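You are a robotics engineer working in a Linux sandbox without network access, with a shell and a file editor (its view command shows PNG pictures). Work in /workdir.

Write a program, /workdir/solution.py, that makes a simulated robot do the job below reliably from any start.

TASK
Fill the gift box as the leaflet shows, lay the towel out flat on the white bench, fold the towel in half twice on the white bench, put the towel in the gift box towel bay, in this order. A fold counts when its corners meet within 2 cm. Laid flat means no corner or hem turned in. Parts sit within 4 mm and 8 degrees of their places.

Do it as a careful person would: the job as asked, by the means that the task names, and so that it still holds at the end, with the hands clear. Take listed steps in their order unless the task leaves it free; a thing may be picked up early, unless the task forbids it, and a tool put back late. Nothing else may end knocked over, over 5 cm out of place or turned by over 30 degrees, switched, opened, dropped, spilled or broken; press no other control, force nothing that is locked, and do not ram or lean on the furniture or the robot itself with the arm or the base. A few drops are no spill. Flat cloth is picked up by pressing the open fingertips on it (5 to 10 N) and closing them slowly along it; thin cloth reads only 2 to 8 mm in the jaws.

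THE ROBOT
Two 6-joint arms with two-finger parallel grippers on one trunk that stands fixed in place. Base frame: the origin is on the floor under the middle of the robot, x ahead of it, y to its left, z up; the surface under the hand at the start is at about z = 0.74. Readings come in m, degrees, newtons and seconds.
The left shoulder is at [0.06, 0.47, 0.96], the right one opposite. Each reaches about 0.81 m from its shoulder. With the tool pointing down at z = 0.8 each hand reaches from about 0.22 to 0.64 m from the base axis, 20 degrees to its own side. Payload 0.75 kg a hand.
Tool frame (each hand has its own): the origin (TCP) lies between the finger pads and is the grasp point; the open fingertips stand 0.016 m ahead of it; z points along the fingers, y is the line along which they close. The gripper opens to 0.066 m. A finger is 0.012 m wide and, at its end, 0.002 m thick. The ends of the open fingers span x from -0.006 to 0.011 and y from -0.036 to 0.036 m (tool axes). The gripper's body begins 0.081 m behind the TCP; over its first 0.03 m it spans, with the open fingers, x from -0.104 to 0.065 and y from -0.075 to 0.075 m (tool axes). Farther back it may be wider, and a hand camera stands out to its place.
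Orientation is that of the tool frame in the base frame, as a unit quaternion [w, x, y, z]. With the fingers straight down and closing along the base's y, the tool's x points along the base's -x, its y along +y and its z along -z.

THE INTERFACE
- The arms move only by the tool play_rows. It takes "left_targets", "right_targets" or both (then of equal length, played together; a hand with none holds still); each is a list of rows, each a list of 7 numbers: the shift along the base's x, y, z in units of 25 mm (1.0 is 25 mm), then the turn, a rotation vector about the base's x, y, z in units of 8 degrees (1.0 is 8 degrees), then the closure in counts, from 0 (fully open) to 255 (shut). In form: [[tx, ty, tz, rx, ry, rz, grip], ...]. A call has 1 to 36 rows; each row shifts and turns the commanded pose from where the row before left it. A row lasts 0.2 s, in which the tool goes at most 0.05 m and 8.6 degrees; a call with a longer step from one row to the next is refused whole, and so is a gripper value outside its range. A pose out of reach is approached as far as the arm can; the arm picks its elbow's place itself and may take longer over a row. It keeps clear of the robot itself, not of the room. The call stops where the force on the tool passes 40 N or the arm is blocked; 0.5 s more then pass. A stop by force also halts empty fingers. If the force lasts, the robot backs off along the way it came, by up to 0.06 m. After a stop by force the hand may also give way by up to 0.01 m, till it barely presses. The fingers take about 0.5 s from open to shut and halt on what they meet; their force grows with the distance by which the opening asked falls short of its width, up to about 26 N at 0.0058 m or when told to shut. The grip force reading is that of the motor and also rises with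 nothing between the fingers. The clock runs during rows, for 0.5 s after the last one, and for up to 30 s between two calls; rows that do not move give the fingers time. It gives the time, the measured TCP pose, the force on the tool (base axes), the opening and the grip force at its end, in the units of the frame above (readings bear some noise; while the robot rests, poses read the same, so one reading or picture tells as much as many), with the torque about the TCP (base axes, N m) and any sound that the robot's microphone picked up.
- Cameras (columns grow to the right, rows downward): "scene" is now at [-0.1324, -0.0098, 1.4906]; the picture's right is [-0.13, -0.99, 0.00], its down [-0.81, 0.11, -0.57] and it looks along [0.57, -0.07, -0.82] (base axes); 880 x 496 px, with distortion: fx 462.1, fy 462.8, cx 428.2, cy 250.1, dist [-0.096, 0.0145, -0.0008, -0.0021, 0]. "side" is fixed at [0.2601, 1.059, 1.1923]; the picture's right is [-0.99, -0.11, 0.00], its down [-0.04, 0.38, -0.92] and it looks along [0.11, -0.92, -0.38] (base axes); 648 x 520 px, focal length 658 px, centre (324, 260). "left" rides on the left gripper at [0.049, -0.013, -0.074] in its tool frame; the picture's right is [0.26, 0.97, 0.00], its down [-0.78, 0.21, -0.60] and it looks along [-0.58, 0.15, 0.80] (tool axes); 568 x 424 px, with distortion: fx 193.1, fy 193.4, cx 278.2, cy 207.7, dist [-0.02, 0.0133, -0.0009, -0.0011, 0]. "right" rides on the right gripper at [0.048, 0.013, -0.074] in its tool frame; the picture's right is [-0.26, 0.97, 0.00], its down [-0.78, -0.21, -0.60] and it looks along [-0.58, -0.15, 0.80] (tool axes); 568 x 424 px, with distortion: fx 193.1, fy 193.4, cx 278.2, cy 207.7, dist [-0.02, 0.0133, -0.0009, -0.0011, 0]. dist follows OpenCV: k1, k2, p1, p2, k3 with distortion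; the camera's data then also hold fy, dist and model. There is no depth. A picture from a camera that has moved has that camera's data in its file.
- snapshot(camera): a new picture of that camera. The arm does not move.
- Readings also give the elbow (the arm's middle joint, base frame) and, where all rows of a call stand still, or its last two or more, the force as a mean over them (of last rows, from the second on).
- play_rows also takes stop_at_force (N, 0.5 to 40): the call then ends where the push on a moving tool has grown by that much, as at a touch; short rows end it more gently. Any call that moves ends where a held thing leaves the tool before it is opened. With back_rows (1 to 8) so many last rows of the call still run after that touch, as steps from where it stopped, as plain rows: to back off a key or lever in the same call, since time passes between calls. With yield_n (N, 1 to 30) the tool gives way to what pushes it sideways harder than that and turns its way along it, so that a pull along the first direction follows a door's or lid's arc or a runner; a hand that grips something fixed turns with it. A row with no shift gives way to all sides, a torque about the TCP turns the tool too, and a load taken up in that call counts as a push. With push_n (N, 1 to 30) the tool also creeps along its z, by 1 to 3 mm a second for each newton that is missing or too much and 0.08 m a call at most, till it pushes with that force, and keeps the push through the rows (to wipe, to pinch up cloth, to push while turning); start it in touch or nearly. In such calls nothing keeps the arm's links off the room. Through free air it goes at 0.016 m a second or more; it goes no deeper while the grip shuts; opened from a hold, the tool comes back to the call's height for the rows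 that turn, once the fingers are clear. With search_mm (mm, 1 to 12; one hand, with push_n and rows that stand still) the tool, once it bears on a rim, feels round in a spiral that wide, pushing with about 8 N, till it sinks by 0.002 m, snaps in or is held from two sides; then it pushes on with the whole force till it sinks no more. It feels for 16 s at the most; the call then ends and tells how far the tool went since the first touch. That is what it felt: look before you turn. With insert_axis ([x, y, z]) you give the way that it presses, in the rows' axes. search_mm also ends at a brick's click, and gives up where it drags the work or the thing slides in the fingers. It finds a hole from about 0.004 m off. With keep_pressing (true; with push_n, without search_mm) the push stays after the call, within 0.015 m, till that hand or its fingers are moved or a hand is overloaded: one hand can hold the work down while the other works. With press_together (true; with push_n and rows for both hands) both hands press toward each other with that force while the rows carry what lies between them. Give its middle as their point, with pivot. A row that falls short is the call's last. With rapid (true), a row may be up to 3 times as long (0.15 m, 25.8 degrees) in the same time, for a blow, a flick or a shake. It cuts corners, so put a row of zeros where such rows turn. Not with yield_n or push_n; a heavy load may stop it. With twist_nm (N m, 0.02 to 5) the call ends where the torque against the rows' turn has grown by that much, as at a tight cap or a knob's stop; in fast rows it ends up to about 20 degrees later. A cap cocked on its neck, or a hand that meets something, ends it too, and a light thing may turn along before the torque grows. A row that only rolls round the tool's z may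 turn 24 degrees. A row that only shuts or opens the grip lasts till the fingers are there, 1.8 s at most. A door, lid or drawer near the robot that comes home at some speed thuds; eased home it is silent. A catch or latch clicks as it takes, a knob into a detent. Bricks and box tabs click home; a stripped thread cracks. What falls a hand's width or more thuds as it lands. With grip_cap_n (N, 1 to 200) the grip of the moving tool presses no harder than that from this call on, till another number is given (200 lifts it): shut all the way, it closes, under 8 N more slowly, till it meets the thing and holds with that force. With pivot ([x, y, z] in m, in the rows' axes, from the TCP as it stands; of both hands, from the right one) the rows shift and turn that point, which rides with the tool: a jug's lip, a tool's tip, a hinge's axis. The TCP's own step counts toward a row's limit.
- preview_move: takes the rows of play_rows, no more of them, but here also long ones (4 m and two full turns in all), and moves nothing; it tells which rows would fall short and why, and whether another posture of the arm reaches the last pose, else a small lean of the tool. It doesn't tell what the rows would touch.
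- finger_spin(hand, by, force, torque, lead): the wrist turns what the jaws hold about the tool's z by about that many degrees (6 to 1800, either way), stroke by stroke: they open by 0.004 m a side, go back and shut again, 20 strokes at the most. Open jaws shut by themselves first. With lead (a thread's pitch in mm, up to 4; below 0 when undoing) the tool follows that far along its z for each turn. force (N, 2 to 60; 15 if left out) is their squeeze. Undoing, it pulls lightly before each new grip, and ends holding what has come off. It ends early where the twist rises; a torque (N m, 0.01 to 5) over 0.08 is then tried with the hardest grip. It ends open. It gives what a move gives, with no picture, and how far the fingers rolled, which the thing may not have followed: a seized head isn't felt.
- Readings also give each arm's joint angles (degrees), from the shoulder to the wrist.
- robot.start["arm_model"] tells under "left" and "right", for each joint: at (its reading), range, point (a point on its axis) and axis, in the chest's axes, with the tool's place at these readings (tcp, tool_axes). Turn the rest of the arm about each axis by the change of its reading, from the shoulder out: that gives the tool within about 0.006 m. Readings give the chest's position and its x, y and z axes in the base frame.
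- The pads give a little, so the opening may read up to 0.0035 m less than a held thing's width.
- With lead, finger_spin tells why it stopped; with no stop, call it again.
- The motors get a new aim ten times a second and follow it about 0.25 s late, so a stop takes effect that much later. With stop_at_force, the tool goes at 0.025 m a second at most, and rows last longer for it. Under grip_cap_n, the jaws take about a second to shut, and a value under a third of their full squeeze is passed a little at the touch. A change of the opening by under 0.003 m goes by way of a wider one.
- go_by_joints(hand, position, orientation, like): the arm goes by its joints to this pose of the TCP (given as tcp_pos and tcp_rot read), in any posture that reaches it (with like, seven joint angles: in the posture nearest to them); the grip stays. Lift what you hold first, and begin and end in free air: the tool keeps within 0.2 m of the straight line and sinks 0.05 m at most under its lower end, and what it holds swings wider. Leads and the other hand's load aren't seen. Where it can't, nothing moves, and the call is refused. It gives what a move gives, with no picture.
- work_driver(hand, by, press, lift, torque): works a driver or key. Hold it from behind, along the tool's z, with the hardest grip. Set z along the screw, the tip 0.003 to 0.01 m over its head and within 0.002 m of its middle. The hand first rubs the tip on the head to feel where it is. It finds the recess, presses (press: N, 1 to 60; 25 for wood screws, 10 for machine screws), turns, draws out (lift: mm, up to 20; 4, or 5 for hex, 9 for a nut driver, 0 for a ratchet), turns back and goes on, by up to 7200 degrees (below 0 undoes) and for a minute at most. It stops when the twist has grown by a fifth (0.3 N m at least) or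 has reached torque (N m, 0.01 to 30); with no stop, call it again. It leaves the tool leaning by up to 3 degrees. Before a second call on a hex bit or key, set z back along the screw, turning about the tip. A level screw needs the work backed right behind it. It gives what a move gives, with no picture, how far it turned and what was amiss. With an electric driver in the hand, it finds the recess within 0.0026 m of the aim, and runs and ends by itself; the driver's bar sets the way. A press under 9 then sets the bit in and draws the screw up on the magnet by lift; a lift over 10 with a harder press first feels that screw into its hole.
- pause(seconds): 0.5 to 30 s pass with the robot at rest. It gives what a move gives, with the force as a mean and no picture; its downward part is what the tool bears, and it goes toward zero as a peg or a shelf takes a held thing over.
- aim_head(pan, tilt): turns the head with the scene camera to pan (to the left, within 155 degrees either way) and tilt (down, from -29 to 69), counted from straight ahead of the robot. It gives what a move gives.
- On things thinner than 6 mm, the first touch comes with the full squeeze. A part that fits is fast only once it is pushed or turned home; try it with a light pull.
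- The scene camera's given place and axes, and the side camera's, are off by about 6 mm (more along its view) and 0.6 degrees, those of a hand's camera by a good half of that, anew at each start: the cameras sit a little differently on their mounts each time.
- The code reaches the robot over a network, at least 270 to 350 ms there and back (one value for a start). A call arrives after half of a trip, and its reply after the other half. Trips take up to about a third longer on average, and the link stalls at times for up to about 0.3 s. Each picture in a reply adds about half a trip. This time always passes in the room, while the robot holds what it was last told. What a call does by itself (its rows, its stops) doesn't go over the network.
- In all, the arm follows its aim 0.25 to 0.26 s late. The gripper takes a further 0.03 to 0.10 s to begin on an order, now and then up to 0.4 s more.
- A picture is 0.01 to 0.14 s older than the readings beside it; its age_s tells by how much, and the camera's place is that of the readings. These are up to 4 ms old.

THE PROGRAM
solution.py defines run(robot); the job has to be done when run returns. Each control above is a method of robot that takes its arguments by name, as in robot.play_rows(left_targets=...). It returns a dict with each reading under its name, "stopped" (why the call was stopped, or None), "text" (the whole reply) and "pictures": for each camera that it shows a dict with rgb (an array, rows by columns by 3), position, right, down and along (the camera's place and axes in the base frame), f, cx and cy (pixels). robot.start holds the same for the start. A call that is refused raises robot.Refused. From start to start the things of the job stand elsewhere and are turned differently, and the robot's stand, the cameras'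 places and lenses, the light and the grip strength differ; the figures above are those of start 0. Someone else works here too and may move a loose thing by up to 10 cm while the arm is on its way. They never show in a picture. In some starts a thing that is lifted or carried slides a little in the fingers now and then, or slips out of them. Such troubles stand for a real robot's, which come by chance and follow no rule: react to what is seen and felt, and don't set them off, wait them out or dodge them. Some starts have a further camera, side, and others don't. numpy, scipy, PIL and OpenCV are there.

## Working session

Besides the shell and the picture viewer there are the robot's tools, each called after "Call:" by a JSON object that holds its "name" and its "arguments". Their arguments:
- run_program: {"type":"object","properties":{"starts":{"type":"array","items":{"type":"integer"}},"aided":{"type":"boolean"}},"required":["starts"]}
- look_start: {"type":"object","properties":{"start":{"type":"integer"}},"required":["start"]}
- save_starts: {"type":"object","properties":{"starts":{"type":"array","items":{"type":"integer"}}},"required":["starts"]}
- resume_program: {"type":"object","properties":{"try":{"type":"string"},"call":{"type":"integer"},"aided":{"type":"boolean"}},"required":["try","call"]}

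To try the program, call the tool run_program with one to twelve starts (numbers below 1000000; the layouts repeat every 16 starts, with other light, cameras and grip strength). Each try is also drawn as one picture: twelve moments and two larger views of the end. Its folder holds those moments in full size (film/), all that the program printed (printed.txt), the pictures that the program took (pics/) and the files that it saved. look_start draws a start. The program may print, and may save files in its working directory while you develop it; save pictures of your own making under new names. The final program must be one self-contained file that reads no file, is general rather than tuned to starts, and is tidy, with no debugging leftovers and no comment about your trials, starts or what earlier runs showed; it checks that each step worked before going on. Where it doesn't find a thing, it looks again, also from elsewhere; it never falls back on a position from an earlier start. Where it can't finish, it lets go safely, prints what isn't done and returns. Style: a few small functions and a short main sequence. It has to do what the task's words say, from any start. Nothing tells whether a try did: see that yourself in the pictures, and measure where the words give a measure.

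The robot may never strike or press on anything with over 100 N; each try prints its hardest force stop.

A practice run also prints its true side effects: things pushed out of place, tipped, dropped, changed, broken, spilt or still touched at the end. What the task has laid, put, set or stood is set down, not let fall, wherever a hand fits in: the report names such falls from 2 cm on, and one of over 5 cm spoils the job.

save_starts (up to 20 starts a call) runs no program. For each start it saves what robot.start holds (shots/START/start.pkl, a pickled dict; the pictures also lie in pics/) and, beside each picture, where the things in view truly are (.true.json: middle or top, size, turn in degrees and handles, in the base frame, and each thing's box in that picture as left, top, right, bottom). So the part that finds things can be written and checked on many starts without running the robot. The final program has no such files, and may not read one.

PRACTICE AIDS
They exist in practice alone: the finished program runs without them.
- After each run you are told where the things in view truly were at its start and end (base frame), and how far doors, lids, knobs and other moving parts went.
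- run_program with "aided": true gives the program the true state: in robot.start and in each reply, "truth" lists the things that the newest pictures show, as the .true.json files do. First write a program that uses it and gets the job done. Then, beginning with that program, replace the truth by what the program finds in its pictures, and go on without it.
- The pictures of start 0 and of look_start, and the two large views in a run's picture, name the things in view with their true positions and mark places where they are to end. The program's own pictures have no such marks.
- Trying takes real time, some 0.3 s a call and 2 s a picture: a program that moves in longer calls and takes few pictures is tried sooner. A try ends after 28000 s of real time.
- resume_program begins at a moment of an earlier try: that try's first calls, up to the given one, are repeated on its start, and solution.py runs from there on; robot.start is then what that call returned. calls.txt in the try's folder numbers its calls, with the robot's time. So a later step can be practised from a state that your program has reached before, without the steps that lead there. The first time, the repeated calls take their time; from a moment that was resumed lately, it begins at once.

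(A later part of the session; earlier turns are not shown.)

```bash
cd /workdir && cat src/45_bench.py src/50_parts.py
```

```text
# ---------------------------------------------------------------- what is on the bench

FINGER_EDGES = (  # of the right hand's open fingers as its camera sees them, in mm: from, to, outward
    ((-1.8, 33, 16), (-5.8, 33, -25), (-1, -1, 0)), ((7.5, 35, 16), (13.4, 47, -12), (1, 1, 0)),
    ((-2, 33, 16.4), (7.5, 33, 16.4), (0, -1, 1)), ((-0.9, -33, 16), (-9.3, -33, -25), (-1, 1, 0)),
    ((7.8, -35, 16), (13.5, -47, -12), (1, -1, 0)), ((-2, -33, 15.2), (7.5, -33, 15.2), (0, 1, 1)))
HEAD = {"pan": 0, "tilt": 46}


class Bench:
    """Where things were last seen."""

    def __init__(self):
        self.box = self.tray = self.front = None
        self.area = self.towel = np.zeros(Plan.SHAPE, bool)
        self.parts, self.packed = {}, set()

    def pocket(self, kind):
        return Frame(self.box.place(at(kind.pocket, BOX_FLOOR)), self.box.axes)

    def standing(self):
        return {**self.parts, **{kind: self.pocket(kind) for kind in self.packed}}

    def tray_area(self):
        return Plan.area(block_hull(self.tray, TRAY_HALF, 0)) if self.tray else np.zeros(Plan.SHAPE, bool)

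    def hulls(self, without=None):
        return [part_hull(kind, frame, 0.002) for kind, frame in self.standing().items() if kind != without]

    def heights(self, without=None):
        """The height above the bench of whatever stands at each place of the plan."""
        heights = np.maximum(TRAY_HEIGHT * self.tray_area(), 0.085 * self.towel).astype(np.float32)
        x, y, _ = np.moveaxis(self.box.local(np.dstack([Plan.grid(), np.full(Plan.SHAPE, BENCH)])), -1, 0)
        depth = np.minimum(BOX_HALF[0] - np.abs(x), BOX_HALF[1] - np.abs(y))
        wall = (depth < 0.005) | (np.abs(x - np.mean(DIVIDER)) < 0.003)
        box = np.where(wall, BOX_HEIGHT, np.where(x > DIVIDER[1], INSERT_TOP, BOX_FLOOR))
        heights = np.where(depth > -0.001, box, heights).astype(np.float32)
        for kind, frame in self.standing().items():
            if kind != without:
                hull = part_hull(kind, frame)
                heights[Plan.area(hull)] = hull[:, 2].max() - BENCH
        return heights


class Obstacles:
    """A height map, widened by several margins."""
    MARGINS = (1, 3, 5, 8)

    def __init__(self, heights):
        self.maps = [BENCH + cv2.dilate(heights, disc(margin)) for margin in self.MARGINS]

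    def tops(self, points, grade):
        column, row = np.clip(Plan.cells(points).round().astype(int), 0, np.array(Plan.SHAPE[::-1]) - 1).T
        return self.maps[grade][row, column]

    def room(self, points, headroom=0.002):
        """By how many of the margins these points keep clear: 0 if they don't."""
        return sum(bool(np.all(points[:, 2] - self.tops(points, grade) > headroom)) for grade in range(len(self.maps)))

    def level(self, arm, start, goal, points):
        """The least height of the TCP at which these points of the tool pass over all on the way."""
        lifts = []
        for share in np.linspace(0, 1, 25):
            pose = at_height(arm.between(start, goal, share), 0.0)
            placed = pose.place(points)
            lifts.append((self.tops(placed, -1) - placed[:, 2]).max())
        return max(lifts) + 0.014


def towel_area(view, bench, height):
    """The part of the plan that the towel covers, if its outline lies at this height."""
    teal = (Plan.of(view, view.likeness(TOWEL_COLOUR), BENCH + height) > 0.5) & grown(bench.area, 30)
    parts = blobs(closed(opened(teal, 1), 2), 600)
    return parts[0] if parts else np.zeros(Plan.SHAPE, bool)


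def survey(robot, bench):
    """Looks over the bench for the box, the tray, the towel and the parts; returns the view."""
    robot.park()
    view = robot.look("scene")
    found = find_box(view, view.covered_by(*(part_hull(kind, bench.pocket(kind), 0.003) for kind in bench.packed)))
    if found is None:
        raise Trouble("the gift box is not to be seen")
    bench.box = level_frame(found[0].origin, found[0].heading)
    bench.area = bench_mask(view)
    bench.front = Plan.grid()[bench.area & (np.abs(Plan.grid()[..., 1]) < 0.1)][:, 0].min()
    bench.tray, bench.towel = find_tray(view) or bench.tray, towel_area(view, bench, 0.02)
    allowed = bench.area & (Plan.grid()[..., 0] < bench.front + 0.56) & ~Plan.area(block_hull(bench.box, BOX_HALF, 0))
    bench.parts = {}
    for kind in sorted(set(LEAFLET) - bench.packed, key=lambda kind: (kind.colour is None, kind.name)):
        hidden = view.covered_by(*bench.hulls()) if kind.colour is None else False
        frame, score = find_standing(view, kind, allowed & ~grown(bench.tray_area(), 4) if kind.name == "candle tin" else allowed, hidden)
        if score > (0.5 if kind.colour else 0.68):
            bench.parts[kind] = frame
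    return view


def finger_shift(arm, view):
    """How far the hand's camera sits from where it is given, judged by the open fingers; None if unclear."""
    pose, pieces = arm.pose, []
    for line in np.array(FINGER_EDGES, float) * [0.001, -0.001 * SIDE[arm.hand], 0.001]:
        for share in np.linspace(0.2, 0.85, 12 if length(line[1] - line[0]) > 0.02 else 4):
            pieces.append((line[0] + share * (line[1] - line[0]), unit(line[1] - line[0]), unit(line[2])))
    outline, image = tuple(np.array(column) for column in zip(*pieces)), np.sqrt(np.clip(view.colours.max(2), 0, 0.5))
    frame, share, _ = fit_frame(view, image, pose, lambda eye: outline, (0.003,) * 3 + (1e-4,) * 3, (14, 10, 6, 3, 2),
                                np.zeros(image.shape), 0.04)
    return arm.mount[:3] - pose.local(frame.origin) if share > 0.7 else None


def viewing_poses(arm, bench):
    """Poses in varied postures from which the hand's camera sees the box and, from the left, the parts."""
    middle = bench.box.origin
    if arm.hand == "right":
        ways = [(middle[:2] + shift, turn, lean, z) for shift, turn, lean, z in (
            ((-0.08, -0.05), -35, 5, 0.93), ((-0.02, 0.05), 55, 10, 0.9), ((-0.06, 0.12), -70, -5, 0.9))]
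        ways.append(((0.36, -0.04), -95, 20, 0.9))
    else:
        ways = [((0.52, 0.1), -65, 20, 0.9), ((0.33, -0.05), 0, 10, 0.9), ((0.32, 0.16), 0, 10, 0.97)]
    poses = [Frame(at(xy, z), tool(arm.azimuth(np.array(xy)) + turn, lean)) for xy, turn, lean, z in ways]
    return [pose for pose in poses if arm.reaches(pose)]


def adjust(robot, sightings, things, fingers):
    """Finds the errors of joints and cameras, and the things' places, that best explain all the sightings."""
    spread = np.concatenate([[0.005] * 3 + [0.5] * 3] + [[1.5] * 6 + [0.003] * 3 + [0.3] * 3] * 2 + [[0.02, 0.02, 3]] * len(things))
    first = dict(things)

    def misses(x):
        robot.head_error, robot.left.offsets, robot.left.mount, robot.right.offsets, robot.right.mount = (
            (x * spread)[:30].reshape(5, 6))
        for name, (dx, dy, turn) in zip(first, (x * spread)[30:].reshape(-1, 3)):
            things[name] = level_frame(first[name].origin[:2] + (dx, dy), first[name].heading + turn * (name == "box"))
        terms = [x] + [(arm.mount[:3] - shift) / 0.0008 for arm, shift in fingers.items()]
        for view, seen in sightings:
            robot.aligned(view)
            for name, (points, pixels, normals) in seen.items():
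                miss = ((view.project(things[name].place(points)) - pixels) * normals).sum(1)
                terms.append(np.arcsinh(miss / 0.5) * min(1.0, math.sqrt(80 / len(miss))))
        return np.concatenate(terms)

    return float(np.median(np.abs(misses(least_squares(misses, np.zeros(len(spread)), max_nfev=25).x))))


def calibrate(robot, bench):
    """Brings both arms and the three cameras into agreement by looking at the box and the parts from each."""
    views, fingers = [survey(robot, bench)], {}
    for arm in (robot.right, robot.left):
        shifts = []
        for pose in viewing_poses(arm, bench):
            robot.travel(arm, pose, BENCH + 0.16, settle=1, gap=FULL_GAP)
            views.append(robot.look(arm.hand))
            shifts += [shift for shift in [finger_shift(arm, views[-1])] if shift is not None]
        if shifts:
            fingers[arm] = np.median(shifts, axis=0)
            arm.mount = np.r_[fingers[arm], 0, 0, 0]
        robot.park(arm)
    things = {"box": bench.box, **bench.parts}
    survey(robot, bench)
    if length(bench.box.origin - things["box"].origin) > 0.004 or abs(wrap(bench.box.heading - things["box"].heading)) > 1.5:
        raise Trouble("the gift box was moved while it was looked at")
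    things = {name: frame for name, frame in things.items()
              if name == "box" or name in bench.parts and length(bench.parts[name].origin - frame.origin) < 0.004}
    for rough in (True, False):
        sightings = [(view, things_in(robot.aligned(view), bench, things, rough)) for view in views]
        miss = adjust(robot, sightings, things, fingers)
    if miss > 0.8 or sum("box" in seen for _, seen in sightings) < len(views) - 2:
        raise Trouble("the cameras' views do not agree")
    bench.box = things.pop("box")
    survey(robot, bench)


def things_in(view, bench, things, rough):
    """The edges of the box and, once the errors are roughly known, of the parts in this view."""
    hulls = {name: part_hull(name, frame, 0.008 if rough else 0.003) for name, frame in things.items() if name != "box"}
    hidden, seen = view.covered_by(*hulls.values()), {}
    _, share, edges = fit_box(view, things["box"], (0.01, 0.01, 0.01, 2, 2, 2), (14, 14, 10, 7, 4, 3, 2)[0 if rough else 3:], hidden)
    if share > 0.6 and len(edges[0]) > 60:
        seen["box"] = edges
    for kind in () if rough else hulls:
        away = length(things[kind].origin - view.eye)
        if kind.colour and (away < 0.3 or view.camera == "scene"):
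            nearer = [hull for other, hull in hulls.items() if length(things[other].origin - view.eye) < away]
            hidden = view.robot_mask | view.covered_by(*nearer)
            guess, score = search_part(view, kind, things[kind], 0.006, 0.0015, hidden)
            frame, share, (points, pixels, normals) = fit_part(view, kind, guess, (0.002,) * 3 + (0.5,) * 3, hidden)
            if score > 0.6 and share > 0.6 and len(points) > 25:
                seen[kind] = (points, pixels, normals)
    return seen


# ---------------------------------------------------------------- filling the box

OVER_PARTS = BENCH + 0.115  # a TCP at this height passes over every part


def holding_pose(kind, frame, heading, lean):
    """The tool's pose with its pads on an upright part."""
    axes = tool(heading, lean)
    return Frame(frame.place([0, 0, kind.held_at]) - axes @ [PAD_MIDDLE, 0, 0.007], axes)


def best_heading(arm, kind, frame, lean, gap, obstacles):
    """The cost and heading of the roomiest way to hold a part that stands there; None if there is none."""
    points, options = gripper_points(arm.hand, gap), []
    for turn in range(-120, 121, 10):
        heading = arm.azimuth(frame.origin) + turn
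        pose = holding_pose(kind, frame, heading, lean)
        if arm.reaches(pose, 1.5) and arm.reaches(at_height(pose, OVER_PARTS + 0.06), 1.5):
            room = obstacles.room(pose.place(points))
            if room:
                options.append((abs(turn) / 100 + (4, 1.5, 0.5, 0)[room - 1], heading))
    return min(options, default=None)


def plan_carry(arm, kind, start, goal, obstacles):
    """The lean and the two headings with which this arm takes a part from start to goal; None if it can't."""
    options = []
    for lean in (0, 8, 15, 20, 25, 30, 35, 40):
        take = best_heading(arm, kind, start, lean, min(2 * kind.radius + 0.022, FULL_GAP), obstacles)
        put = take and best_heading(arm, kind, goal, lean, 2 * kind.radius + 0.008, obstacles)
        if put:
            options.append((take[0] + put[0] + (max(lean - 8, 4) / 18) ** 2, lean, take[1], put[1]))
    return min(options)[1:] if options else None


def relay_spots(robot, bench, heights):
    """Free places that both arms reach, the best first."""
    free = cv2.distanceTransform((bench.area & (heights == 0)).astype(np.uint8), cv2.DIST_L2, 5) * Plan.CELL
    grid = Plan.grid()
    reach = np.maximum(*(np.linalg.norm(grid - shoulder(hand)[:2], axis=2) for hand in SIDE))
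    worth = (np.minimum(free, 0.08) - 0.6 * np.maximum(reach, 0.55) - 9 * (free < 0.045)).astype(np.float32)
    for _ in range(6):
        cell = cv2.minMaxLoc(worth)[3]
        cv2.circle(worth, cell, 14, -9, -1)
        yield level_frame(Plan.places(cell))


def locate_part(robot, arm, bench, kind, guess, reach):
    """Finds an upright part near the guess with the hand's camera."""
    view = robot.look(arm.hand)
    hidden = view.robot_mask
    frame, score = search_part(view, kind, guess, reach, 0.001 + reach / 30, hidden)
    frame, share, _ = fit_part(view, kind, frame, (0.002, 0.002, 0.0007, 0.3, 0.3, 1e-3), hidden)
    print("  located", kind.name, (frame.origin - guess.origin) * 1000, round(score, 2), round(share, 2))  # DEBUG
    if score < 0.3 or share < 0.2:
        raise Trouble(f"the {kind.name} is not where it was seen")
    return level_frame(frame.origin)


def pick_part(robot, arm, bench, kind, heading, lean):
    """Grips an upright part; returns its frame in tool axes."""
    frame, gap = bench.parts[kind], min(2 * kind.radius + 0.022, FULL_GAP)
    robot.travel(arm, at_height(holding_pose(kind, frame, heading, lean), OVER_PARTS), OVER_PARTS + 0.02, settle=1, gap=gap)
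    frame = bench.parts[kind] = locate_part(robot, arm, bench, kind, frame, 0.015)
    goal = holding_pose(kind, frame, heading, lean)
    robot.move({arm: [at_height(goal, arm.pose.origin[2] - 0.004), goal]}, speed=0.06)
    robot.settle_at({arm: goal}, 0.0015, 2)
    frame = locate_part(robot, arm, bench, kind, frame, 0.006)
    robot.settle_at({arm: holding_pose(kind, frame, heading, lean)}, 0.0015, 2)
    robot.grip([arm], 0.0, rows=3)
    if not holds(arm, kind):
        raise Trouble(f"the fingers missed the {kind.name}")
    pose = arm.pose
    return Frame(pose.local(frame.origin) * [1, 0, 1], pose.axes.T)


def holds(arm, kind):
    return -0.005 < arm.gap - 2 * kind.radius < 0.002


def tool_for(held, goal, heading):
    """The tool's pose that brings a held thing to the goal, upright, with the fingers closing across the heading."""
    axes = goal.axes @ held.axes.T
    axes = rot("z", heading + 90 - bearing(axes[:, 1])) @ axes
    return Frame(goal.origin - axes @ held.origin, axes)


def carry_part(robot, arm, kind, held, goal, heading, obstacles):
    """Carries the part just clear of what lies on the way, till it hangs over the goal."""
    end = tool_for(held, goal, heading)
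    level = obstacles.level(arm, arm.pose, end, np.vstack([gripper_points(arm.hand, arm.gap), part_hull(kind, held)]))
    robot.travel(arm, end, level, speed=0.13, settle=1)
    if not holds(arm, kind):
        raise Trouble(f"the {kind.name} slipped out of the fingers")


def see_held(view, arm, kind, held):
    """Where the part now sits in the fingers, in tool axes."""
    pose = arm.pose
    guess = Frame(pose.place(held.origin), pose.axes @ held.axes)
    pivot, frames = guess.place([0, 0, kind.held_at]), []
    for swing, along, across in itertools.product((0, -24, -16, -8, 8, 16, 24), np.arange(-0.012, 0.005, 0.002),
                                                  np.arange(-0.006, 0.007, 0.002)):
        turn = turned(swing * pose.axes[:, 1])
        frames.append(Frame(pivot + turn @ (guess.origin - pivot) + along * UP + across * pose.axes[:, 0], turn @ guess.axes))
    frames.insert(len(frames) // 2, guess)
    hidden = view.robot_mask if kind.colour is None else view.robot_mask & (view.likeness(kind.colour) < 0.3)
    scores = part_scores(view, kind, frames, hidden)
    starts = [guess, frames[int(np.argmax(scores))]]
    fits = [fit_part(view, kind, start, (0.002, 0.002, 0.0015, 2, 2, 1e-3), hidden) for start in starts]
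    frame, share, _ = fits[1] if fits[1][1] > fits[0][1] + 0.08 else fits[0]
    print("  held", (frame.origin - guess.origin) * 1000, turn_between(guess.axes, frame.axes), [round(f[1], 2) for f in fits])  # DEBUG
    return Frame(pose.local(frame.origin), pose.axes.T @ frame.axes) if share > 0.5 else held


def see_box(view, bench, hulls):
    """The box as this view shows it."""
    hidden = view.covered_by(*bench.hulls(), *hulls)
    box, share, edges = fit_box(view, bench.box, (0.004, 0.004, 0.001, 0.25, 0.25, 1.5), (8, 6, 4, 3, 2), hidden)
    print("  box", (box.origin - bench.box.origin) * 1000, turn_between(bench.box.axes, box.axes), round(share, 2), len(edges[0]))  # DEBUG
    if share < 0.5 or len(edges[0]) < 25:
        raise Trouble("the gift box is not where it was seen")
    return box


def insert_part(robot, arm, bench, kind, held, heading):
    """Lines the held part up with its pocket by the hand's camera and lowers it in."""
    def pose_at(height):
        pocket = bench.pocket(kind)
        return tool_for(held, shifted(pocket, height * pocket.axes[:, 2]), heading)

    rim = INSERT_TOP - BOX_FLOOR
    for look in range(6):
        view = robot.look(arm.hand)
        held = see_held(view, arm, kind, held)
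        part = Frame(arm.pose.place(held.origin), arm.pose.axes @ held.axes)
        bench.box = see_box(view, bench, [part_hull(kind, part, 0.002)])
        off = bench.pocket(kind).local(part.origin)
        print("  off", off * 1000)  # DEBUG
        if look and length(off[:2]) < 0.0015:
            break
        robot.move({arm: [pose_at(max(off[2] - 0.004, rim + 0.008)), pose_at(rim + 0.006)]}, speed=0.04)
        robot.settle_at({arm: pose_at(rim + 0.005)}, 0.0012, 2)
    for height in (0.003, 0.001, -0.002, -0.008):
        robot.move({arm: [pose_at(rim + height)]}, speed=0.02)
        print("  step", height, bench.pocket(kind).local(arm.pose.place(held.origin)) * 1000, arm.force)  # DEBUG
    if bench.pocket(kind).local(arm.pose.place(held.origin))[2] > rim - 0.0045:
        robot.call("play_rows", **{arm.hand + "_targets": [[0, 0, 0, 0, 0, 0, 255]] * 2}, push_n=7, search_mm=4, insert_axis=[0, 0, -1])
        print("  search", robot.controls.last["text"][-400:], bench.pocket(kind).local(arm.pose.place(held.origin)) * 1000)  # DEBUG
    for _ in range(2):
        robot.move({arm: [at_height(arm.pose, pose_at(-0.001).origin[2])]}, speed=0.03)
        depth = bench.pocket(kind).local(arm.pose.place(held.origin))
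        print("  down", depth * 1000, arm.force)  # DEBUG
        if depth[2] < 0.002:
            break
    if depth[2] > 0.008:
        raise Trouble(f"the {kind.name} does not go into its pocket")


def let_go_of_part(robot, arm, kind):
    robot.grip([arm], 2 * kind.radius + 0.008)
    robot.move({arm: [at_height(arm.pose, OVER_PARTS)]}, speed=0.1)


def stand_part(robot, arm, bench, kind, held, spot, heading):
    """Sets the held part down on the bench."""
    held = see_held(robot.look(arm.hand), arm, kind, held)
    robot.move({arm: [tool_for(held, shifted(spot, 0.006 * UP), heading)]}, speed=0.04)
    for _ in range(2):
        robot.move({arm: [tool_for(held, shifted(spot, -0.001 * UP), heading)]}, speed=0.03)
    bench.parts[kind] = level_frame(arm.pose.place(held.origin))
    let_go_of_part(robot, arm, kind)


def relay_part(robot, bench, kind, obstacles):
    """Has the left hand bring a part to where the right one reaches it."""
    for spot in relay_spots(robot, bench, bench.heights(kind)):
        way = plan_carry(robot.left, kind, bench.parts[kind], spot, obstacles)
        if way and plan_carry(robot.right, kind, spot, bench.pocket(kind), obstacles):
            robot.park(robot.right)
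            held = pick_part(robot, robot.left, bench, kind, way[1], way[0])
            carry_part(robot, robot.left, kind, held, shifted(spot, 0.015 * UP), way[2], obstacles)
            stand_part(robot, robot.left, bench, kind, held, spot, way[2])
            return robot.park(robot.left)
    raise Trouble(f"neither hand has a way to take the {kind.name}")


def pack_part(robot, bench, kind):
    arm, obstacles = robot.right, Obstacles(bench.heights(kind))
    if kind not in bench.parts:
        raise Trouble(f"the {kind.name} is not to be seen")
    way = plan_carry(arm, kind, bench.parts[kind], bench.pocket(kind), obstacles)
    if way is None:
        relay_part(robot, bench, kind, obstacles)
        way = plan_carry(arm, kind, bench.parts[kind], bench.pocket(kind), obstacles)
    if way is None:
        raise Trouble(f"the right hand has no way to take the {kind.name}")
    lean, take, put = way
    print(kind.name, way)  # DEBUG
    held = pick_part(robot, arm, bench, kind, take, lean)
    del bench.parts[kind]
    carry_part(robot, arm, kind, held, shifted(bench.pocket(kind), 0.036 * UP), put, obstacles)
    insert_part(robot, arm, bench, kind, held, put)
    let_go_of_part(robot, arm, kind)
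    bench.packed.add(kind)
```

```bash
cd /workdir && cat src/60_cloth.py src/65_hang.py src/75_fold.py
```

```text
# ---------------------------------------------------------------- handling cloth

def fingertips_at(xy, heading, lean, z=BENCH):
    axes = tool(heading, lean)
    return Frame(at(xy, z) - axes @ [PAD_MIDDLE, 0, FINGERTIP], axes)


def least_lean(arm, places, margin=2.0):
    """The least lean with which the fingertips reach all these (place, heading); None if there is none."""
    for lean in range(0, 43, 3):
        poses = [fingertips_at(xy, heading, lean, BENCH + z) for xy, heading in places for z in (0, 0.07)]
        if all(arm.reaches(pose, margin) for pose in poses):
            return lean
    return None


def depth_in(mask):
    """For each place of the plan, how far it lies inside the mask."""
    return cv2.distanceTransform(mask.astype(np.uint8), cv2.DIST_L2, 5) * Plan.CELL


def edge_pose(arm, tips, inward, tilt, heading=None):
    """The fingertips at `tips`, closing along `inward` and tipped that way, with the least lean that reaches."""
    if heading is None:
        heading = min((bearing(inward) + 90, bearing(inward) - 90), key=lambda h: abs(wrap(h - arm.azimuth(tips))))
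    for more, lean in itertools.product((0, 6, 12, 18), range(0, 37, 3)):
        axes = turned((tilt + more) * np.cross(inward, UP)) @ tool(heading, lean)
        pose = Frame(tips - axes @ [PAD_MIDDLE, 0, FINGERTIP], axes)
        if arm.reaches(pose, 1.5):
            return pose
    raise Trouble(f"the towel lies out of the {arm.hand} arm's reach")


def fingertips(arm):
    return arm.pose.place([PAD_MIDDLE, 0, FINGERTIP])


def lowest_tip_height(pose, gap):
    """How far the lowest corner of the fingertips is above the bench."""
    return pose.place(list(itertools.product((-0.002, 0.008), (-gap / 2, gap / 2), [FINGERTIP])))[:, 2].min() - BENCH


def press(robot, shifts, closures, force):
    """Shifts the hands and runs their fingers through the closures while the fingertips press down."""
    robot.call("play_rows", push_n=force, **{
        arm.hand + "_targets": [[*(shifts[arm] * (k < len(row) - 2) / (len(row) - 2) / 0.025).tolist(), 0, 0, 0, int(c)]
                                for k, c in enumerate(row)] for arm, row in closures.items()})
    for arm, row in closures.items():
        arm.closure, arm.aim = row[-1], None


def touch_down(robot, poses, height=0.0):
    """Lowers the open fingertips at these poses till they bear on what lies there, about `height` over the bench."""
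    poses = {arm: shifted(pose, (height + 0.006 - lowest_tip_height(pose, arm.gap)) * UP) for arm, pose in poses.items()}
    robot.move({arm: [shifted(pose, 0.008 * UP), pose] for arm, pose in poses.items()}, speed=0.04, may_stop=True)
    for _ in range(4):
        before = {arm: arm.pose.origin[2] for arm in poses}
        press(robot, dict.fromkeys(poses, np.zeros(3)), {arm: [arm.closure] * 4 for arm in poses}, 8)
        print("  touch", [(round(1000 * lowest_tip_height(arm.pose, arm.gap), 1), arm.force[2]) for arm in poses])  # DEBUG
        if all(before[arm] - arm.pose.origin[2] < 0.0005 or arm.force[2] > 9 for arm in poses):
            return


def pinch(robot, arm, pose, height):
    """Presses the open fingertips on the cloth at this pose and closes them slowly along it."""
    touch_down(robot, {arm: pose}, height)
    press(robot, {arm: np.zeros(3)}, {arm: np.r_[np.linspace(arm.closure, 255, 12), 255, 255]}, 8)


SCOOPS = {1: (0.022, 0.007, 13), 2: (0.024, 0.009, 20), 4: (0.03, 0.012, 25)}  # by layers: inside, outside, tilt


def scoop_pose(arm, hem, inward, layers, height=0.0):
    inside, outside, tilt = SCOOPS[layers]
    return edge_pose(arm, at(hem + inward * (inside - outside) / 2, BENCH + 0.006 + height), inward, tilt)


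def scoop(robot, hems, layers):
    """Takes hems, given as (point, inward): one fingertip pins the cloth, the other slides under its edge."""
    inside, outside, tilt = SCOOPS[layers]
    touch_down(robot, {arm: scoop_pose(arm, *hem, layers) for arm, hem in hems.items()})
    gap = inside + outside
    sink = max(gap / 2 * math.sin(math.radians(tilt)) - layers * LAYER, 0)
    press(robot, {arm: inward * gap / 2 - sink * UP for arm, (_, inward) in hems.items()},
          {arm: np.r_[np.linspace(arm.closure, 255, 9)[1:], 255, 255] for arm in hems}, 6)
    robot.move({arm: [shifted(arm.pose, 0.022 * UP)] for arm in hems}, speed=0.06, may_stop=True)
    print("  scoop", [(arm.hand, arm.gap) for arm in hems])  # DEBUG
    return all(holds_cloth(arm, layers) for arm in hems)


def holds_cloth(arm, layers=1):
    return arm.gap > 0.002 * layers - 0.0008


def towel_evidence(view, hidden=False):
    """For each pixel: 1 where it shows the towel, -1 where it doesn't, 0 where something is in the way."""
    like = view.likeness(TOWEL_COLOUR)
    return (2 * like - 1) * ~(view.robot_mask & (like < 0.5) | hidden)


def fit_corner(view, guess, reach, hidden=False):
    """The towel's corner near the guess, a frame whose x and y run along its hems; and how fully its tip shows."""
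    evidence, radius, found = towel_evidence(view, hidden), reach + 0.04, []
    steps = np.arange(-radius, radius, 0.001)
    grid = np.stack(np.meshgrid(steps, steps, [0], indexing="ij"), -1)[:, :, 0]
    away = np.linalg.norm(grid, axis=2)
    for turn in range(-18, 19, 3):
        frame = Frame(guess.origin, rot("z", turn) @ guess.axes)
        seen = view.sample(evidence, view.project(frame.place(grid))) * (away < radius)
        score = seen[::-1, ::-1].cumsum(0).cumsum(1)[::-1, ::-1] - 200 * away - 1e6 * (away > reach) - 0.03 * turn ** 2
        row, column = np.unravel_index(np.argmax(score), score.shape)
        tip = seen[row + 3:row + 20, column + 3:column + 20]
        found.append((score.max(), Frame(frame.place(grid[row, column]), frame.axes),
                      np.maximum(tip, 0).sum() / max(np.abs(tip).sum(), 60)))
    return max(found, key=lambda f: f[0])[1:]


def corner_frame(place, along, across, layers=1):
    """A corner on the bench; its x is `along` one hem, its y is the level normal on the side of `across`."""
    x = unit(at(along, 0))
    y = np.cross(UP, x) * np.sign(np.cross(UP, x)[:2] @ across[:2])
    return Frame(at(place, BENCH + layers * LAYER * 0.7), np.array([x, y, UP]).T)


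def towel_corners(view, size, heading, layers=1):
    """The corners of a towel that lies as a rectangle of about this size, its length about along the heading.

    Returns their frames (x along the length) in the order start-left, end-left, end-right, start-right,
    and the share of the rectangle's outline that the towel's own outline follows."""
    plan = Plan.of(view, towel_evidence(view), BENCH + layers * LAYER)
    middle, _ = fit_rectangle(plan, np.array(size) / 2)
    axes = rot("z", heading + wrap(middle.heading - heading, 180))
    fits = [fit_corner(view, corner_frame(middle.origin + axes @ [a * size[0] / 2, b * size[1] / 2, 0], -a * axes[:, 0],
                                          -b * axes[:, 1], layers), 0.025) for a, b in ((-1, 1), (1, 1), (1, -1), (-1, -1))]
    corners = [corner for corner, _ in fits]
    inside = Plan.area(np.array([corner.origin for corner in corners]))
    missing = ((plan < 0) & (depth_in(inside) > 0.012)).sum() + ((plan > 0) & grown(inside, 30) & ~grown(inside, 8)).sum()
    print("  corners", [(c.origin[:2].round(3).tolist(), round(float(f), 2)) for c, f in fits], missing)  # DEBUG
    return corners, min(fill for _, fill in fits) > 0.75 and missing * Plan.CELL ** 2 < 0.0004


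def heap_grip(robot, bench):
    """The arm and the pose with which to take hold of an outer part of the towel, off the tray's rim."""
    tray, grid, options = bench.tray_area(), Plan.grid(), []
    off_rim = np.minimum(depth_in(tray) + depth_in(~tray), 0.03)
    outward = np.linalg.norm(grid - grid[bench.towel].mean(0), axis=2)
    for arm, turn in itertools.product(robot.arms.values(), range(-60, 61, 15)):
        heading = arm.azimuth(grid[bench.towel].mean(0)) + turn
        across = np.round(0.02 / Plan.CELL * rot("z", heading)[:2, 1]).astype(int)
        clear = np.minimum.reduce([np.roll(off_rim, side * across, (0, 1)) for side in (-1, 0, 1)])
        reach = np.linalg.norm(grid - shoulder(arm.hand)[:2], axis=2)
        worth = (np.minimum(depth_in(bench.towel), 0.022) + clear + 0.1 * outward - 0.3 * np.maximum(reach, 0.55)
                 - ~bench.towel)
        _, best, _, cell = cv2.minMaxLoc(worth.astype(np.float32))
        lean = least_lean(arm, [(Plan.places(cell), heading)])
        if lean is not None:
            options.append((best - abs(turn) / 20000, arm, fingertips_at(Plan.places(cell), heading, lean, BENCH + 0.008)))
    if not options:
        raise Trouble("the towel lies out of reach")
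    return max(options, key=lambda option: option[0])[1:]


def take_heap(robot, bench):
    """Grips the towel anywhere; returns the arm that holds it."""
    survey(robot, bench)
    if not bench.towel.any():
        raise Trouble("the towel is not to be seen")
    arm, pose = heap_grip(robot, bench)
    robot.travel(arm, shifted(pose, 0.07 * UP), BENCH + 0.15, gap=0.055)
    pinch(robot, arm, pose, 0.008)
    robot.move({arm: [shifted(arm.pose, 0.1 * UP)]}, speed=0.1)
    print("  heap", arm.hand, pose.origin, arm.gap)  # DEBUG
    if arm.gap < 0.001:
        raise Trouble("the fingers missed the towel")
    return arm


def tray_grip(tray):
    return fingertips_at(tray.place([0.003 - TRAY_HALF[0], 0, 0]), tray.heading - 90, 0, BENCH + 0.008)


def slide_tray(robot, bench, goal):
    """Takes the tray by its near rim and slides it to the goal."""
    arm = robot.left
    for _ in range(3):
        robot.travel(arm, shifted(tray_grip(bench.tray), 0.06 * UP), BENCH + 0.14, settle=1, gap=0.04)
        expected, bench.tray = bench.tray, find_tray(robot.look(arm.hand)) or bench.tray
        print("  tray", bench.tray.origin - expected.origin, bench.tray.heading - expected.heading)  # DEBUG
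        if length(bench.tray.origin - expected.origin) < 0.02:
            break
    robot.move({arm: [shifted(tray_grip(bench.tray), 0.03 * UP), tray_grip(bench.tray)]}, speed=0.06)
    robot.grip([arm], 0.0, rows=3)
    print("  tray gap", arm.gap)  # DEBUG
    robot.move({arm: [shifted(tray_grip(goal), 0.001 * UP)]}, speed=0.08, turn_rate=15)
    robot.grip([arm], 0.03)
    robot.move({arm: [shifted(arm.pose, 0.05 * UP)]}, speed=0.1)


def tray_siding(robot, bench):
    """A place for the tray behind the part of the bench that the towel needs."""
    left_edge = Plan.grid()[bench.area & (np.abs(Plan.grid()[..., 0] - bench.front - 0.4) < 0.05)][:, 1].max()
    y = min(left_edge - 0.125, shoulder("left")[1])
    places = [level_frame((bench.front + depth + TRAY_HALF[0], y)) for depth in np.arange(0.39, 0.3, -0.005)]
    return next((place for place in places if robot.left.reaches(shifted(tray_grip(place), 0.06 * UP), 1.0)), places[-1])


# ---------------------------------------------------------------- finding the towel's corners in the air

HANGING_PLACE = np.array([0.39, 0.04, 1.43])


def pointing(arm, position, lean):
    """The tool at this position, leaning straight away from its shoulder."""
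    return Frame(np.array(position, float), tool(arm.azimuth(np.array(position)), lean))


def steepest(arm, position):
    """The tool at this position, as nearly upright as the arm allows."""
    poses = [pointing(arm, position, lean) for lean in range(0, 121, 5)]
    return next((pose for pose in poses if arm.reaches(pose, 4)), poses[-1])


def outline_gaps(view, points):
    """How far each point lies outside the towel's outline in this view, and whether the view can tell."""
    teal = opened(view.likeness(TOWEL_COLOUR) > 0.4, 1)
    pixels, scale = view.project(points), np.linalg.norm(points - view.eye, axis=1) / view.lens[0, 0]
    gaps = view.sample(cv2.distanceTransform((~teal).astype(np.uint8), cv2.DIST_L2, 5), pixels)
    shown = (view.sample(view.robot_mask & ~teal, pixels, 1.0) < 0.5) & ((points - view.eye) @ view.axes[:, 2] > 0.02)
    return gaps * scale * shown, shown


def lowest_tip(views, grip):
    """The lowest point of the towel that hangs from `grip`, carved out of its outlines; None if there is none."""
    low, high = grip - [0.15, 0.15, 0.58], grip + [0.15, 0.15, -0.08]
    for step in (0.006, 0.0015):
        points = np.stack(np.meshgrid(*(np.arange(a, b, step) for a, b in zip(low, high))), -1).reshape(-1, 3)
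        gaps, shown = zip(*(outline_gaps(view, points) for view in views))
        cost = points[:, 2] + 3 * np.linalg.norm(gaps, axis=0)
        cost[(np.sum(shown, 0) < max(len(views) - 1, 2)) | (np.max(gaps, 0) > 0.01)] = np.inf
        if np.isinf(cost.min()):
            return None
        tip = points[cost < cost.min() + step].mean(0) if step < 0.002 else points[np.argmin(cost)]
        low, high = tip - 0.018, tip + 0.018
    return tip


def rough_tip(view, grip):
    """The towel's lowest point in the scene camera's view, taken to hang plumb; None if nothing hangs there."""
    plumb = grip - np.arange(0.05, 0.6, 0.005)[:, None] * UP
    rows = plumb[:, None] + np.arange(-0.12, 0.12, 0.003)[:, None] * [0, 1, 0]
    covered = (view.sample(view.likeness(TOWEL_COLOUR), view.project(rows)) > 0.5).sum(1) > 1
    return plumb[covered][-1] if covered.sum() > 5 else None


def take_lowest_tip(robot, holder, arm):
    """Has `arm` grip the lowest tip of the towel that the other hand holds up; returns how far below it hung."""
    grip, views = holder.pose.origin, [robot.look("scene")]
    tip = rough_tip(views[0], grip)
    if tip is None:
        raise Trouble("the towel slipped out of the fingers")
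    print("  rough", tip)  # DEBUG
    for turn in (-25, 22):
        way = rot("z", arm.azimuth(grip) + turn * SIDE[arm.hand])[:, 0]
        robot.swing({arm: pointing(arm, at(grip - 0.15 * way, max(tip[2] + 0.02, BENCH + 0.16)), 72)}, gap=FULL_GAP)
        views.append(robot.look(arm.hand))
        found = lowest_tip(views, grip)
        tip = tip if found is None else found
        print("  tip", found, robot.controls.near(tip))  # DEBUG
    for back in (0.09, 0.035):
        goal = pointing(arm, tip + 0.013 * UP, 92)
        robot.move({arm: [shifted(goal, -back * goal.axes[:, 2])]}, speed=0.1)
        views.append(robot.look(arm.hand))
        tip = lowest_tip(views, grip)
        if tip is None:
            raise Trouble("the towel's lowest corner is not to be seen")
        print("  tip", tip, robot.controls.near(tip))  # DEBUG
    goal = pointing(arm, tip + 0.013 * UP, 92)
    robot.move({arm: [shifted(goal, 0.001 * goal.axes[:, 2])]}, speed=0.05)
    robot.grip([arm], 0.0, rows=4)
    print("  took", arm.gap, grip[2] - tip[2])  # DEBUG
    return grip[2] - tip[2]


def hand_over(robot, giver, taker):
    """Lets the towel go with one hand, and hangs it up with the other."""
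    level = max(taker.pose.origin[2], 1.14)
    robot.move({taker: [pointing(taker, (0.39, 0.04 + 0.04 * SIDE[taker.hand], level), 60)],
                giver: [pointing(giver, (0.39, 0.04 + 0.06 * SIDE[giver.hand], level), 60)]}, speed=0.14)
    robot.grip([giver], FULL_GAP)
    away = pointing(giver, (0.33, 0.04 + 0.22 * SIDE[giver.hand], level + 0.03), 40)
    robot.move({giver: [away, away], taker: [taker.pose, steepest(taker, HANGING_PLACE)]}, speed=0.14, settle=4)


# ---------------------------------------------------------------- folding

INSET = 0.025  # a hem is held this far from its corner


def see_corner(robot, arm, guess, reach, hidden=lambda view: False):
    view = robot.look(arm.hand)
    corner, fill = fit_corner(view, guess, reach, hidden(view))
    print("  corner", arm.hand, (corner.origin - guess.origin) * 1000, round(float(fill), 2), robot.controls.near(corner.origin))  # DEBUG
    if fill < 0.5:
        raise Trouble("a corner of the towel is not where it was seen")
    return corner


def take_hems(robot, corners, inset, layers):
    """Has each arm scoop the hem that runs along its corner's x, `inset` from that corner."""
    def hems():
        return {arm: (corner.place([inset, 0, 0]), corner.axes[:, 1]) for arm, corner in corners.items()}

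    for _ in range(3):
        hover = {arm: scoop_pose(arm, *hem, layers, 0.035) for arm, hem in hems().items()}
        level = max(BENCH + 0.1, *(arm.pose.origin[2] for arm in corners))
        robot.move({arm: [at_height(pose, level), pose] for arm, pose in hover.items()}, settle=1,
                   gap=sum(SCOOPS[layers][:2]))
        corners = {arm: see_corner(robot, arm, corner, 0.02) for arm, corner in corners.items()}
        if scoop(robot, hems(), layers):
            return corners
        let_go(robot, {arm: -inward for arm, (_, inward) in hems().items()})
    raise Trouble("the fingers keep missing the towel's hem")


def let_go(robot, ways):
    """Opens the fingers so that each hem falls the way given, and lifts the hands."""
    robot.move({arm: [shifted(arm.pose, 0.016 * way + 0.003 * UP)] for arm, way in ways.items()}, speed=0.03, gap=0.042,
               settle=1, may_stop=True)
    robot.move({arm: [shifted(arm.pose, 0.04 * UP)] for arm in ways}, speed=0.08, may_stop=True)


def lifted_half(arm, way, half):
    """Points round the half of the towel that hangs from the fingers, back toward the fold."""
    frame = Frame(fingertips(arm), np.array([way, np.cross(UP, way), UP]).T)
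    low = BENCH - frame.origin[2]
    return frame.place([(x, y, z) for y in (-0.1, 0.1) for x, z in ((0.012, 0.03), (0.012, -0.012), (-half, low), (-half, 0.03))])


def fold_over(robot, starts, goals, inset, layers, pull=0.0):
    """Folds the towel so that the corner at each arm's start comes onto the corner at its goal.

    Their frames have x along the hem and y toward the fold. With `pull`, the towel is drawn back so far first."""
    starts = take_hems(robot, starts, inset, layers)
    tips = {arm: fingertips(arm) for arm in starts}
    way = unit(sum(at(goals[arm].origin - starts[arm].origin, 0) for arm in starts))
    half = np.mean([length(goals[arm].origin - starts[arm].origin) for arm in starts]) / 2
    headings, tilt = {arm: bearing(-arm.pose.axes[:, 0]) for arm in starts}, SCOOPS[layers][2]
    headings = {arm: bearing(way) + 90 * np.sign(wrap(heading - bearing(way))) for arm, heading in headings.items()}

    def pose(arm, xy, height):
        return edge_pose(arm, at(xy, BENCH + height), way, tilt * min(height / half + 0.4, 1), headings[arm])

    def short_of_goal(arm, back, height):
        return pose(arm, goals[arm].place([inset, 0, 0]) - back * way, height)

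    top = half - 0.018
    robot.move({arm: [pose(arm, tips[arm] + share * (top - pull) * way, height * top)
                      for share, height in ((0.35, 0.55), (0.75, 0.9), (1.05, 1.0))] for arm in starts}, speed=0.1)
    goals = {arm: shifted(goal, -pull * way) for arm, goal in goals.items()}
    for back, height, reach in ((0.07, 0.06, 0.035), (0.04, 0.03, 0.015)):
        robot.move({arm: [short_of_goal(arm, back, height)] for arm in starts}, speed=0.08, settle=1)
        if not all(holds_cloth(arm, layers) for arm in starts):
            raise Trouble("the towel slipped out of the fingers")
        goals = {arm: see_corner(robot, arm, goal, reach, lambda view: view.covered_by(lifted_half(arm, way, half)))
                 for arm, goal in goals.items()}
    robot.move({arm: [short_of_goal(arm, 0.01, 0.007 + 2 * layers * LAYER)] for arm in starts}, speed=0.05, settle=1)
    let_go(robot, dict.fromkeys(starts, way))
    return goals


def fold_lengthwise(robot, corners):
    """With both hands, lays the near long hem on the far one."""
    far_left, far_right, near_right, near_left = corners
    starts = {robot.left: near_left, robot.right: near_right}
    goals = {robot.left: far_left, robot.right: far_right}
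    crease = np.mean([corner.origin[0] for corner in corners])
    return fold_over(robot, starts, goals, INSET, 1, pull=max(crease - 0.34, 0))


def swapped(corner):
    return Frame(corner.origin, corner.axes[:, [1, 0, 2]])


def fold_across(robot, corners):
    """With the left hand, lays the strip's left end on its right end."""
    far_left, far_right, _, _ = corners
    return fold_over(robot, {robot.left: swapped(far_left)}, {robot.left: swapped(far_right)}, 0.045, 2)
```

```bash
cd /workdir && cat dev/cloth0.py; echo ------; cat dev/e_f7.py; echo -----; cat dev/lib.py; echo ----; cat dev/m.py dev/ma.sh dev/lg.py
```

```text
def tw(robot, cam='scene'):
    v = robot.look(cam); t = robot.controls.truth.get('towel', {})
    print('   towel', np.array(t.get('own_corners', [])).round(3).tolist(), t.get('lies_open'), 'gaps', robot.left.gap, robot.right.gap)
    return np.array(t.get('own_corners', []))
def pinch0(robot, arms, poses, gap=0.04, force=6, rows=8):
    robot.move({a: [at_height(a.pose, max(a.pose.origin[2], 0.83)), at_height(p, max(a.pose.origin[2], 0.83)), shifted(p, 0.02 * UP)] for a, p in zip(arms, poses)}, gap=gap) if False else None
    for a, p in zip(arms, poses):
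        robot.grip([a], gap)
        robot.travel(a, shifted(p, 0.025 * UP), 0.85, settle=1)
        robot.move({a: [shifted(p, 0.003 * UP)]}, speed=0.04)
        c0 = a.closure
        robot.call('play_rows', **{a.hand + '_targets': [[0, 0, 0, 0, 0, 0, int(c)] for c in [c0] * 3 + list(np.linspace(c0, 255, rows)) + [255] * 2]}, push_n=force, insert_axis=[0, 0, -1])
        a.closure, a.aim = 255, None
        print('   pinch', a.hand, 'gap', a.gap, 'tip z', (a.pose.place([PAD_MIDDLE, 0, FINGERTIP]) - p.place([PAD_MIDDLE, 0, FINGERTIP])) * 1000, a.force, robot.controls.last['text'][-200:].replace('\n', ' | ') if 0 else '')
def tip_pose(xy, heading, lean, z=BENCH, roll=0):
    R = tool(heading, lean, roll); return Frame(at(xy, z) - R @ [PAD_MIDDLE, 0, FINGERTIP], R)
def jmove(robot, goals, rate=22, settle=1, gap=None):
    """joint-space move"""
    ways = {}
    n = max(2, max(int(np.abs(a.solve(g) - a.solve(a.pose)).max() / 8) + 1 for a, g in goals.items()))
    for a, g in goals.items():
        q0, q1 = a.solve(a.pose), a.solve(g)
        ways[a] = [Frame(*forward(a.hand, q0 + (q1 - q0) * s)) for s in np.linspace(0, 1, n + 1)[1:]]
    robot.move(ways, settle=settle, gap=gap)
def level_pose(arm, p, lean=90, back=0.0, turn=0):
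    R = tool(arm.azimuth(np.array(p)) + turn, lean); return Frame(np.array(p) - back * R[:, 2], R)
def air_grab(robot, arm, k, lean=95):
    c = tw(robot)[k]
    jmove(robot, {arm: level_pose(arm, c + 0.012 * UP, lean, 0.14)}, gap=FULL_GAP)
    c = tw(robot, arm.hand)[k]
    robot.move({arm: [level_pose(arm, c + 0.012 * UP, lean, 0.04)]}, speed=0.08)
    c = tw(robot, arm.hand)[k]
    robot.move({arm: [level_pose(arm, c + 0.012 * UP, lean, -0.004)]}, speed=0.05)
    robot.grip([arm], 0, rows=4)
    tw(robot, arm.hand)
def pairs(c):
    return 'pairs ' + str({f'{i}{j}': ((c[i] - c[j]) * 1000).round().tolist() for i in range(4) for j in range(i) if np.linalg.norm(c[i] - c[j]) < 0.12})
def scoop(robot, arm, p, inward, gap, force=6, rows=10, share=0.5):
    robot.move({arm: [shifted(p, 0.016 * UP), shifted(p, 0.008 * UP)]}, speed=0.05, may_stop=True)
    press_rows(robot, {arm: [arm.closure] * 6}, force)
    step = np.array(inward) * gap * share / rows / 0.025
    cl = np.linspace(arm.closure, 255, rows + 1)[1:]
    robot.call('play_rows', push_n=force, **{arm.hand + '_targets': [[*step, 0, 0, 0, int(c)] for c in cl] + [[0] * 6 + [255]] * 2})
    arm.closure, arm.aim = 255, None
    print('   scoop', arm.gap, (arm.pose.origin - p.origin) * 1000)
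def hem_pose(arm, hem, inward, d, out, tilt, lean=0, z=0.0015, flip=False):
    inward = at(inward, 0); h = bearing(inward)
    h = min((h + 90, h - 90), key=lambda a: abs(wrap(a - arm.azimuth(np.array(hem)))))
    axes = turned(tilt * np.cross(inward, UP)) @ tool(h, lean)
    return Frame(at(np.array(hem) + inward[:2] * (d - out) / 2, BENCH + z) - axes @ [PAD_MIDDLE, 0, FINGERTIP], axes)
def scoop2(robot, P, inward, gap, force=5, rows=8, share=0.5):
    robot.move({a: [shifted(p, 0.014 * UP), shifted(p, 0.006 * UP)] for a, p in P.items()}, speed=0.05, may_stop=True)
    press_rows(robot, {a: [a.closure] * 5 for a in P}, force)
    T = {}
    for a in P:
        step = at(inward[a], 0) * gap * share / rows / 0.025
        T[a.hand + '_targets'] = [[*step, 0, 0, 0, int(c)] for c in np.linspace(a.closure, 255, rows + 1)[1:]] + [[0] * 6 + [255]] * 2
        a.closure, a.aim = 255, None
    robot.call('play_rows', push_n=force, **T)
    print('   scoop', [(a.gap, (a.pose.origin - p.origin) * 1000) for a, p in P.items()])
def arch(arm, a, b, inward, height, tilt0, tilt1, lean0=0, lean1=0, z1=0.008):
    way = []
    for s in np.linspace(0.1, 1, 10):
        u = (1 - math.cos(math.pi * s)) / 2; u = 0.5 * u + 0.5 * s
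        way.append(hem_pose(arm, a + u * (b - a), inward, 0, 0, tilt0 + s * (tilt1 - tilt0), lean0 + s * (lean1 - lean0), 0.003 + s * (z1 - 0.003) + height * math.sin(math.pi * s)))
    return way
OFF = np.array([0.0015, -0.003])
def hp(arm, xy, z, inward, tilt, lean=None):
    for l in ([lean] if lean is not None else range(0, 46, 3)):
        p = hem_pose(arm, xy, inward, 0, 0, tilt, l, z)
        if arm.reaches(p, 2): break
    return p
------
def experiment(robot, bench, extra):
    L, R = robot.left, robot.right
    yl, yr = 0.345, -0.065
    def both(x, z, lean=20, dx=0.045): return {L: Frame(np.array([x, yl, z - 0.012]), tool(-45, lean)), R: Frame(np.array([x + dx, yr, z]), tool(50, lean))}
    W = [both(0.59, 1.02, 60), both(0.59, 0.99, 55), both(0.49, 0.945, 45), both(0.325, 0.80), both(0.305, 0.772)]
    robot.move({a: [w[a] for w in W[:2]] for a in (L, R)}, speed=0.12, settle=1)
    robot.move({a: [w[a] for w in W[2:]] for a in (L, R)}, speed=0.15, settle=1)
    robot.grip([L, R], 0.04, rows=3)
    robot.move({L: [shifted(L.pose, [-0.015, 0.015, 0.02]), shifted(L.pose, [-0.02, 0.15, 0.13])], R: [shifted(R.pose, [-0.015, -0.015, 0.02]), shifted(R.pose, [-0.06, -0.2, 0.2])]})
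    checkpoint(robot, bench, 'flat', extra)
    v = robot.look('scene'); print(np.array(robot.controls.truth['towel']['own_corners']))
    corners, ok = towel_corners(v, (TOWEL_LENGTH, TOWEL_WIDTH), -90); print(ok)
    fold_lengthwise(robot, corners)
    robot.look('left'); print(pairs(tw(robot, 'right')))
    robot.move({L: [shifted(L.pose, [-0.1, 0.15, 0.08])], R: [shifted(R.pose, [-0.15, -0.25, 0.15])]})
    checkpoint(robot, bench, 'fold1', extra)
    v = robot.look('scene')
    corners, ok = towel_corners(v, (TOWEL_LENGTH, TOWEL_WIDTH / 2), -90, 2); print(ok)
    fold_across(robot, corners)
    print(pairs(tw(robot, 'left')))
    robot.move({L: [shifted(L.pose, [-0.1, 0.4, 0.15])]})
    checkpoint(robot, bench, 'fold2', extra)
    print(pairs(tw(robot)))
-----
import glob, sys, types, json, pickle
sys.path.insert(0,'/workdir/dev')
import util
from util import load, truth, save, grid
_src=''.join(open(f).read() for f in sorted(glob.glob('/workdir/src/*.py')))
open('/workdir/dev/built.py','w').write(_src)
from built import *
np.set_printoptions(precision=3,suppress=True,linewidth=170)
NAMES={'blue':'shampoo bottle','green':'body wash bottle','pink':'lotion bottle','yellow':'bath oil bottle','purple':'bath salt jar','white':'hand cream jar','orange':'candle tin'}
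def scene_pic(i): return load(sorted(glob.glob(f'/workdir/runs/003_start{i}/pics/*scene.png'))[1])
K={k.name:k for k in LEAFLET}
def views(run):
    out={}
    for d in pickle.load(open(f'/workdir/runs/{run}/views.pkl','rb')):
        v=View.__new__(View); v.rgb=cv2.imread(f"/workdir/runs/{run}/v{d['n']:04d}_{d['camera']}.png")[:,:,::-1].copy()
        v.eye,v.axes,v.lens,v.dist,v.given,v.joints,v.camera=d['eye'],d['axes'],d['lens'],d['dist'],d['given'],d['joints'],d['camera']
        v.truth=d['truth']; v.pose={h:Frame(p[0],p[1]) for h,p in d['pose'].items()}; v.gap={h:p[2] for h,p in d['pose'].items()}
        out[d['n']]=v
    return out
def zoom(view,centre,half,scale,marks=()):
    x,y=int(centre[0])-half,int(centre[1])-half
    M=np.array([[scale,0,-(x-0.5)*scale-0.5],[0,scale,-(y-0.5)*scale-0.5]],float)
    im=cv2.warpAffine(view.rgb,M,(2*half*scale,2*half*scale),flags=cv2.INTER_CUBIC)
    for px,col in marks:
        for p in np.reshape(px,(-1,2)):
            q=M@[p[0],p[1],1]
            if np.abs(q).max()<9999: cv2.circle(im,(int(round(q[0])),int(round(q[1]))),1,col,-1)
    return im
----
"""m.py run cols scale n1 n2[:x0,y0,x1,y1] ... -> v/a.png"""
import sys,glob,cv2,numpy as np,os
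from util import grid
run=sorted(glob.glob(f'/workdir/runs/{sys.argv[1]}*'))[-1]; cols=int(sys.argv[2]); sc=float(sys.argv[3]); ims=[]
if os.path.exists('/workdir/v/a.png'): os.remove('/workdir/v/a.png')
names=sys.argv[4:] or [os.path.basename(f)[1:5] for f in sorted(glob.glob(run+'/v0*.png'))]
for a in names:
    n,*c=a.split(':'); im=cv2.imread(glob.glob(f'{run}/v{int(n):04d}_*.png')[0])
    if c: x0,y0,x1,y1=map(int,c[0].split(',')); im=im[y0:y1,x0:x1]
    im=cv2.resize(im,None,fx=sc,fy=sc,interpolation=cv2.INTER_AREA if sc<1 else cv2.INTER_CUBIC)
    im=np.clip(255*(im/255.)**0.8,0,255).astype(np.uint8); cv2.putText(im,str(int(n)),(3,14),0,0.5,(0,255,255),1); ims.append(im)
cv2.imwrite('/workdir/v/a.png',grid(ims,cols))
#!/bin/bash
# ma.sh run cols scale [skip]
cd /workdir; python3 dev/m.py $1 $2 $3 $(ls runs/$1*/ | grep '^v0' | tail -n +$((${4:-0}+1)) | sed -E 's/v0*([0-9]+)_scene.*/\1:130,30,698,454/; s/v0*([0-9]+)_side.*/\1:40,60,608,484/; s/v0*([0-9]+)_.*/\1/')
import sys,pickle,glob,numpy as np
run=sorted(glob.glob(f'/workdir/runs/{sys.argv[1]}*'))[-1]; a,b=int(sys.argv[2]),int(sys.argv[3])
for n,name,args,o in pickle.load(open(run+'/log.pkl','rb')):
    if a<=n<=b and 'time_s' in o:
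        s=f"{n} {name} t={o['time_s']} "+str({k:(len(v) if isinstance(v,list) and k.endswith('targets') else v) for k,v in args.items()})
        for h in ('left','right'):
            if h+'_targets' in args: s+=f"\n     {h} {o[h+'_tcp_pos']} F {o[h+'_force']} gap {o[h+'_finger_gap']}"
        print(s, o['stopped'] or '')
        if len(sys.argv)>4: print('     ',[l for l in o['text'].split('\n') if not l.startswith(('left_','right_','chest','head','time_s'))])
```

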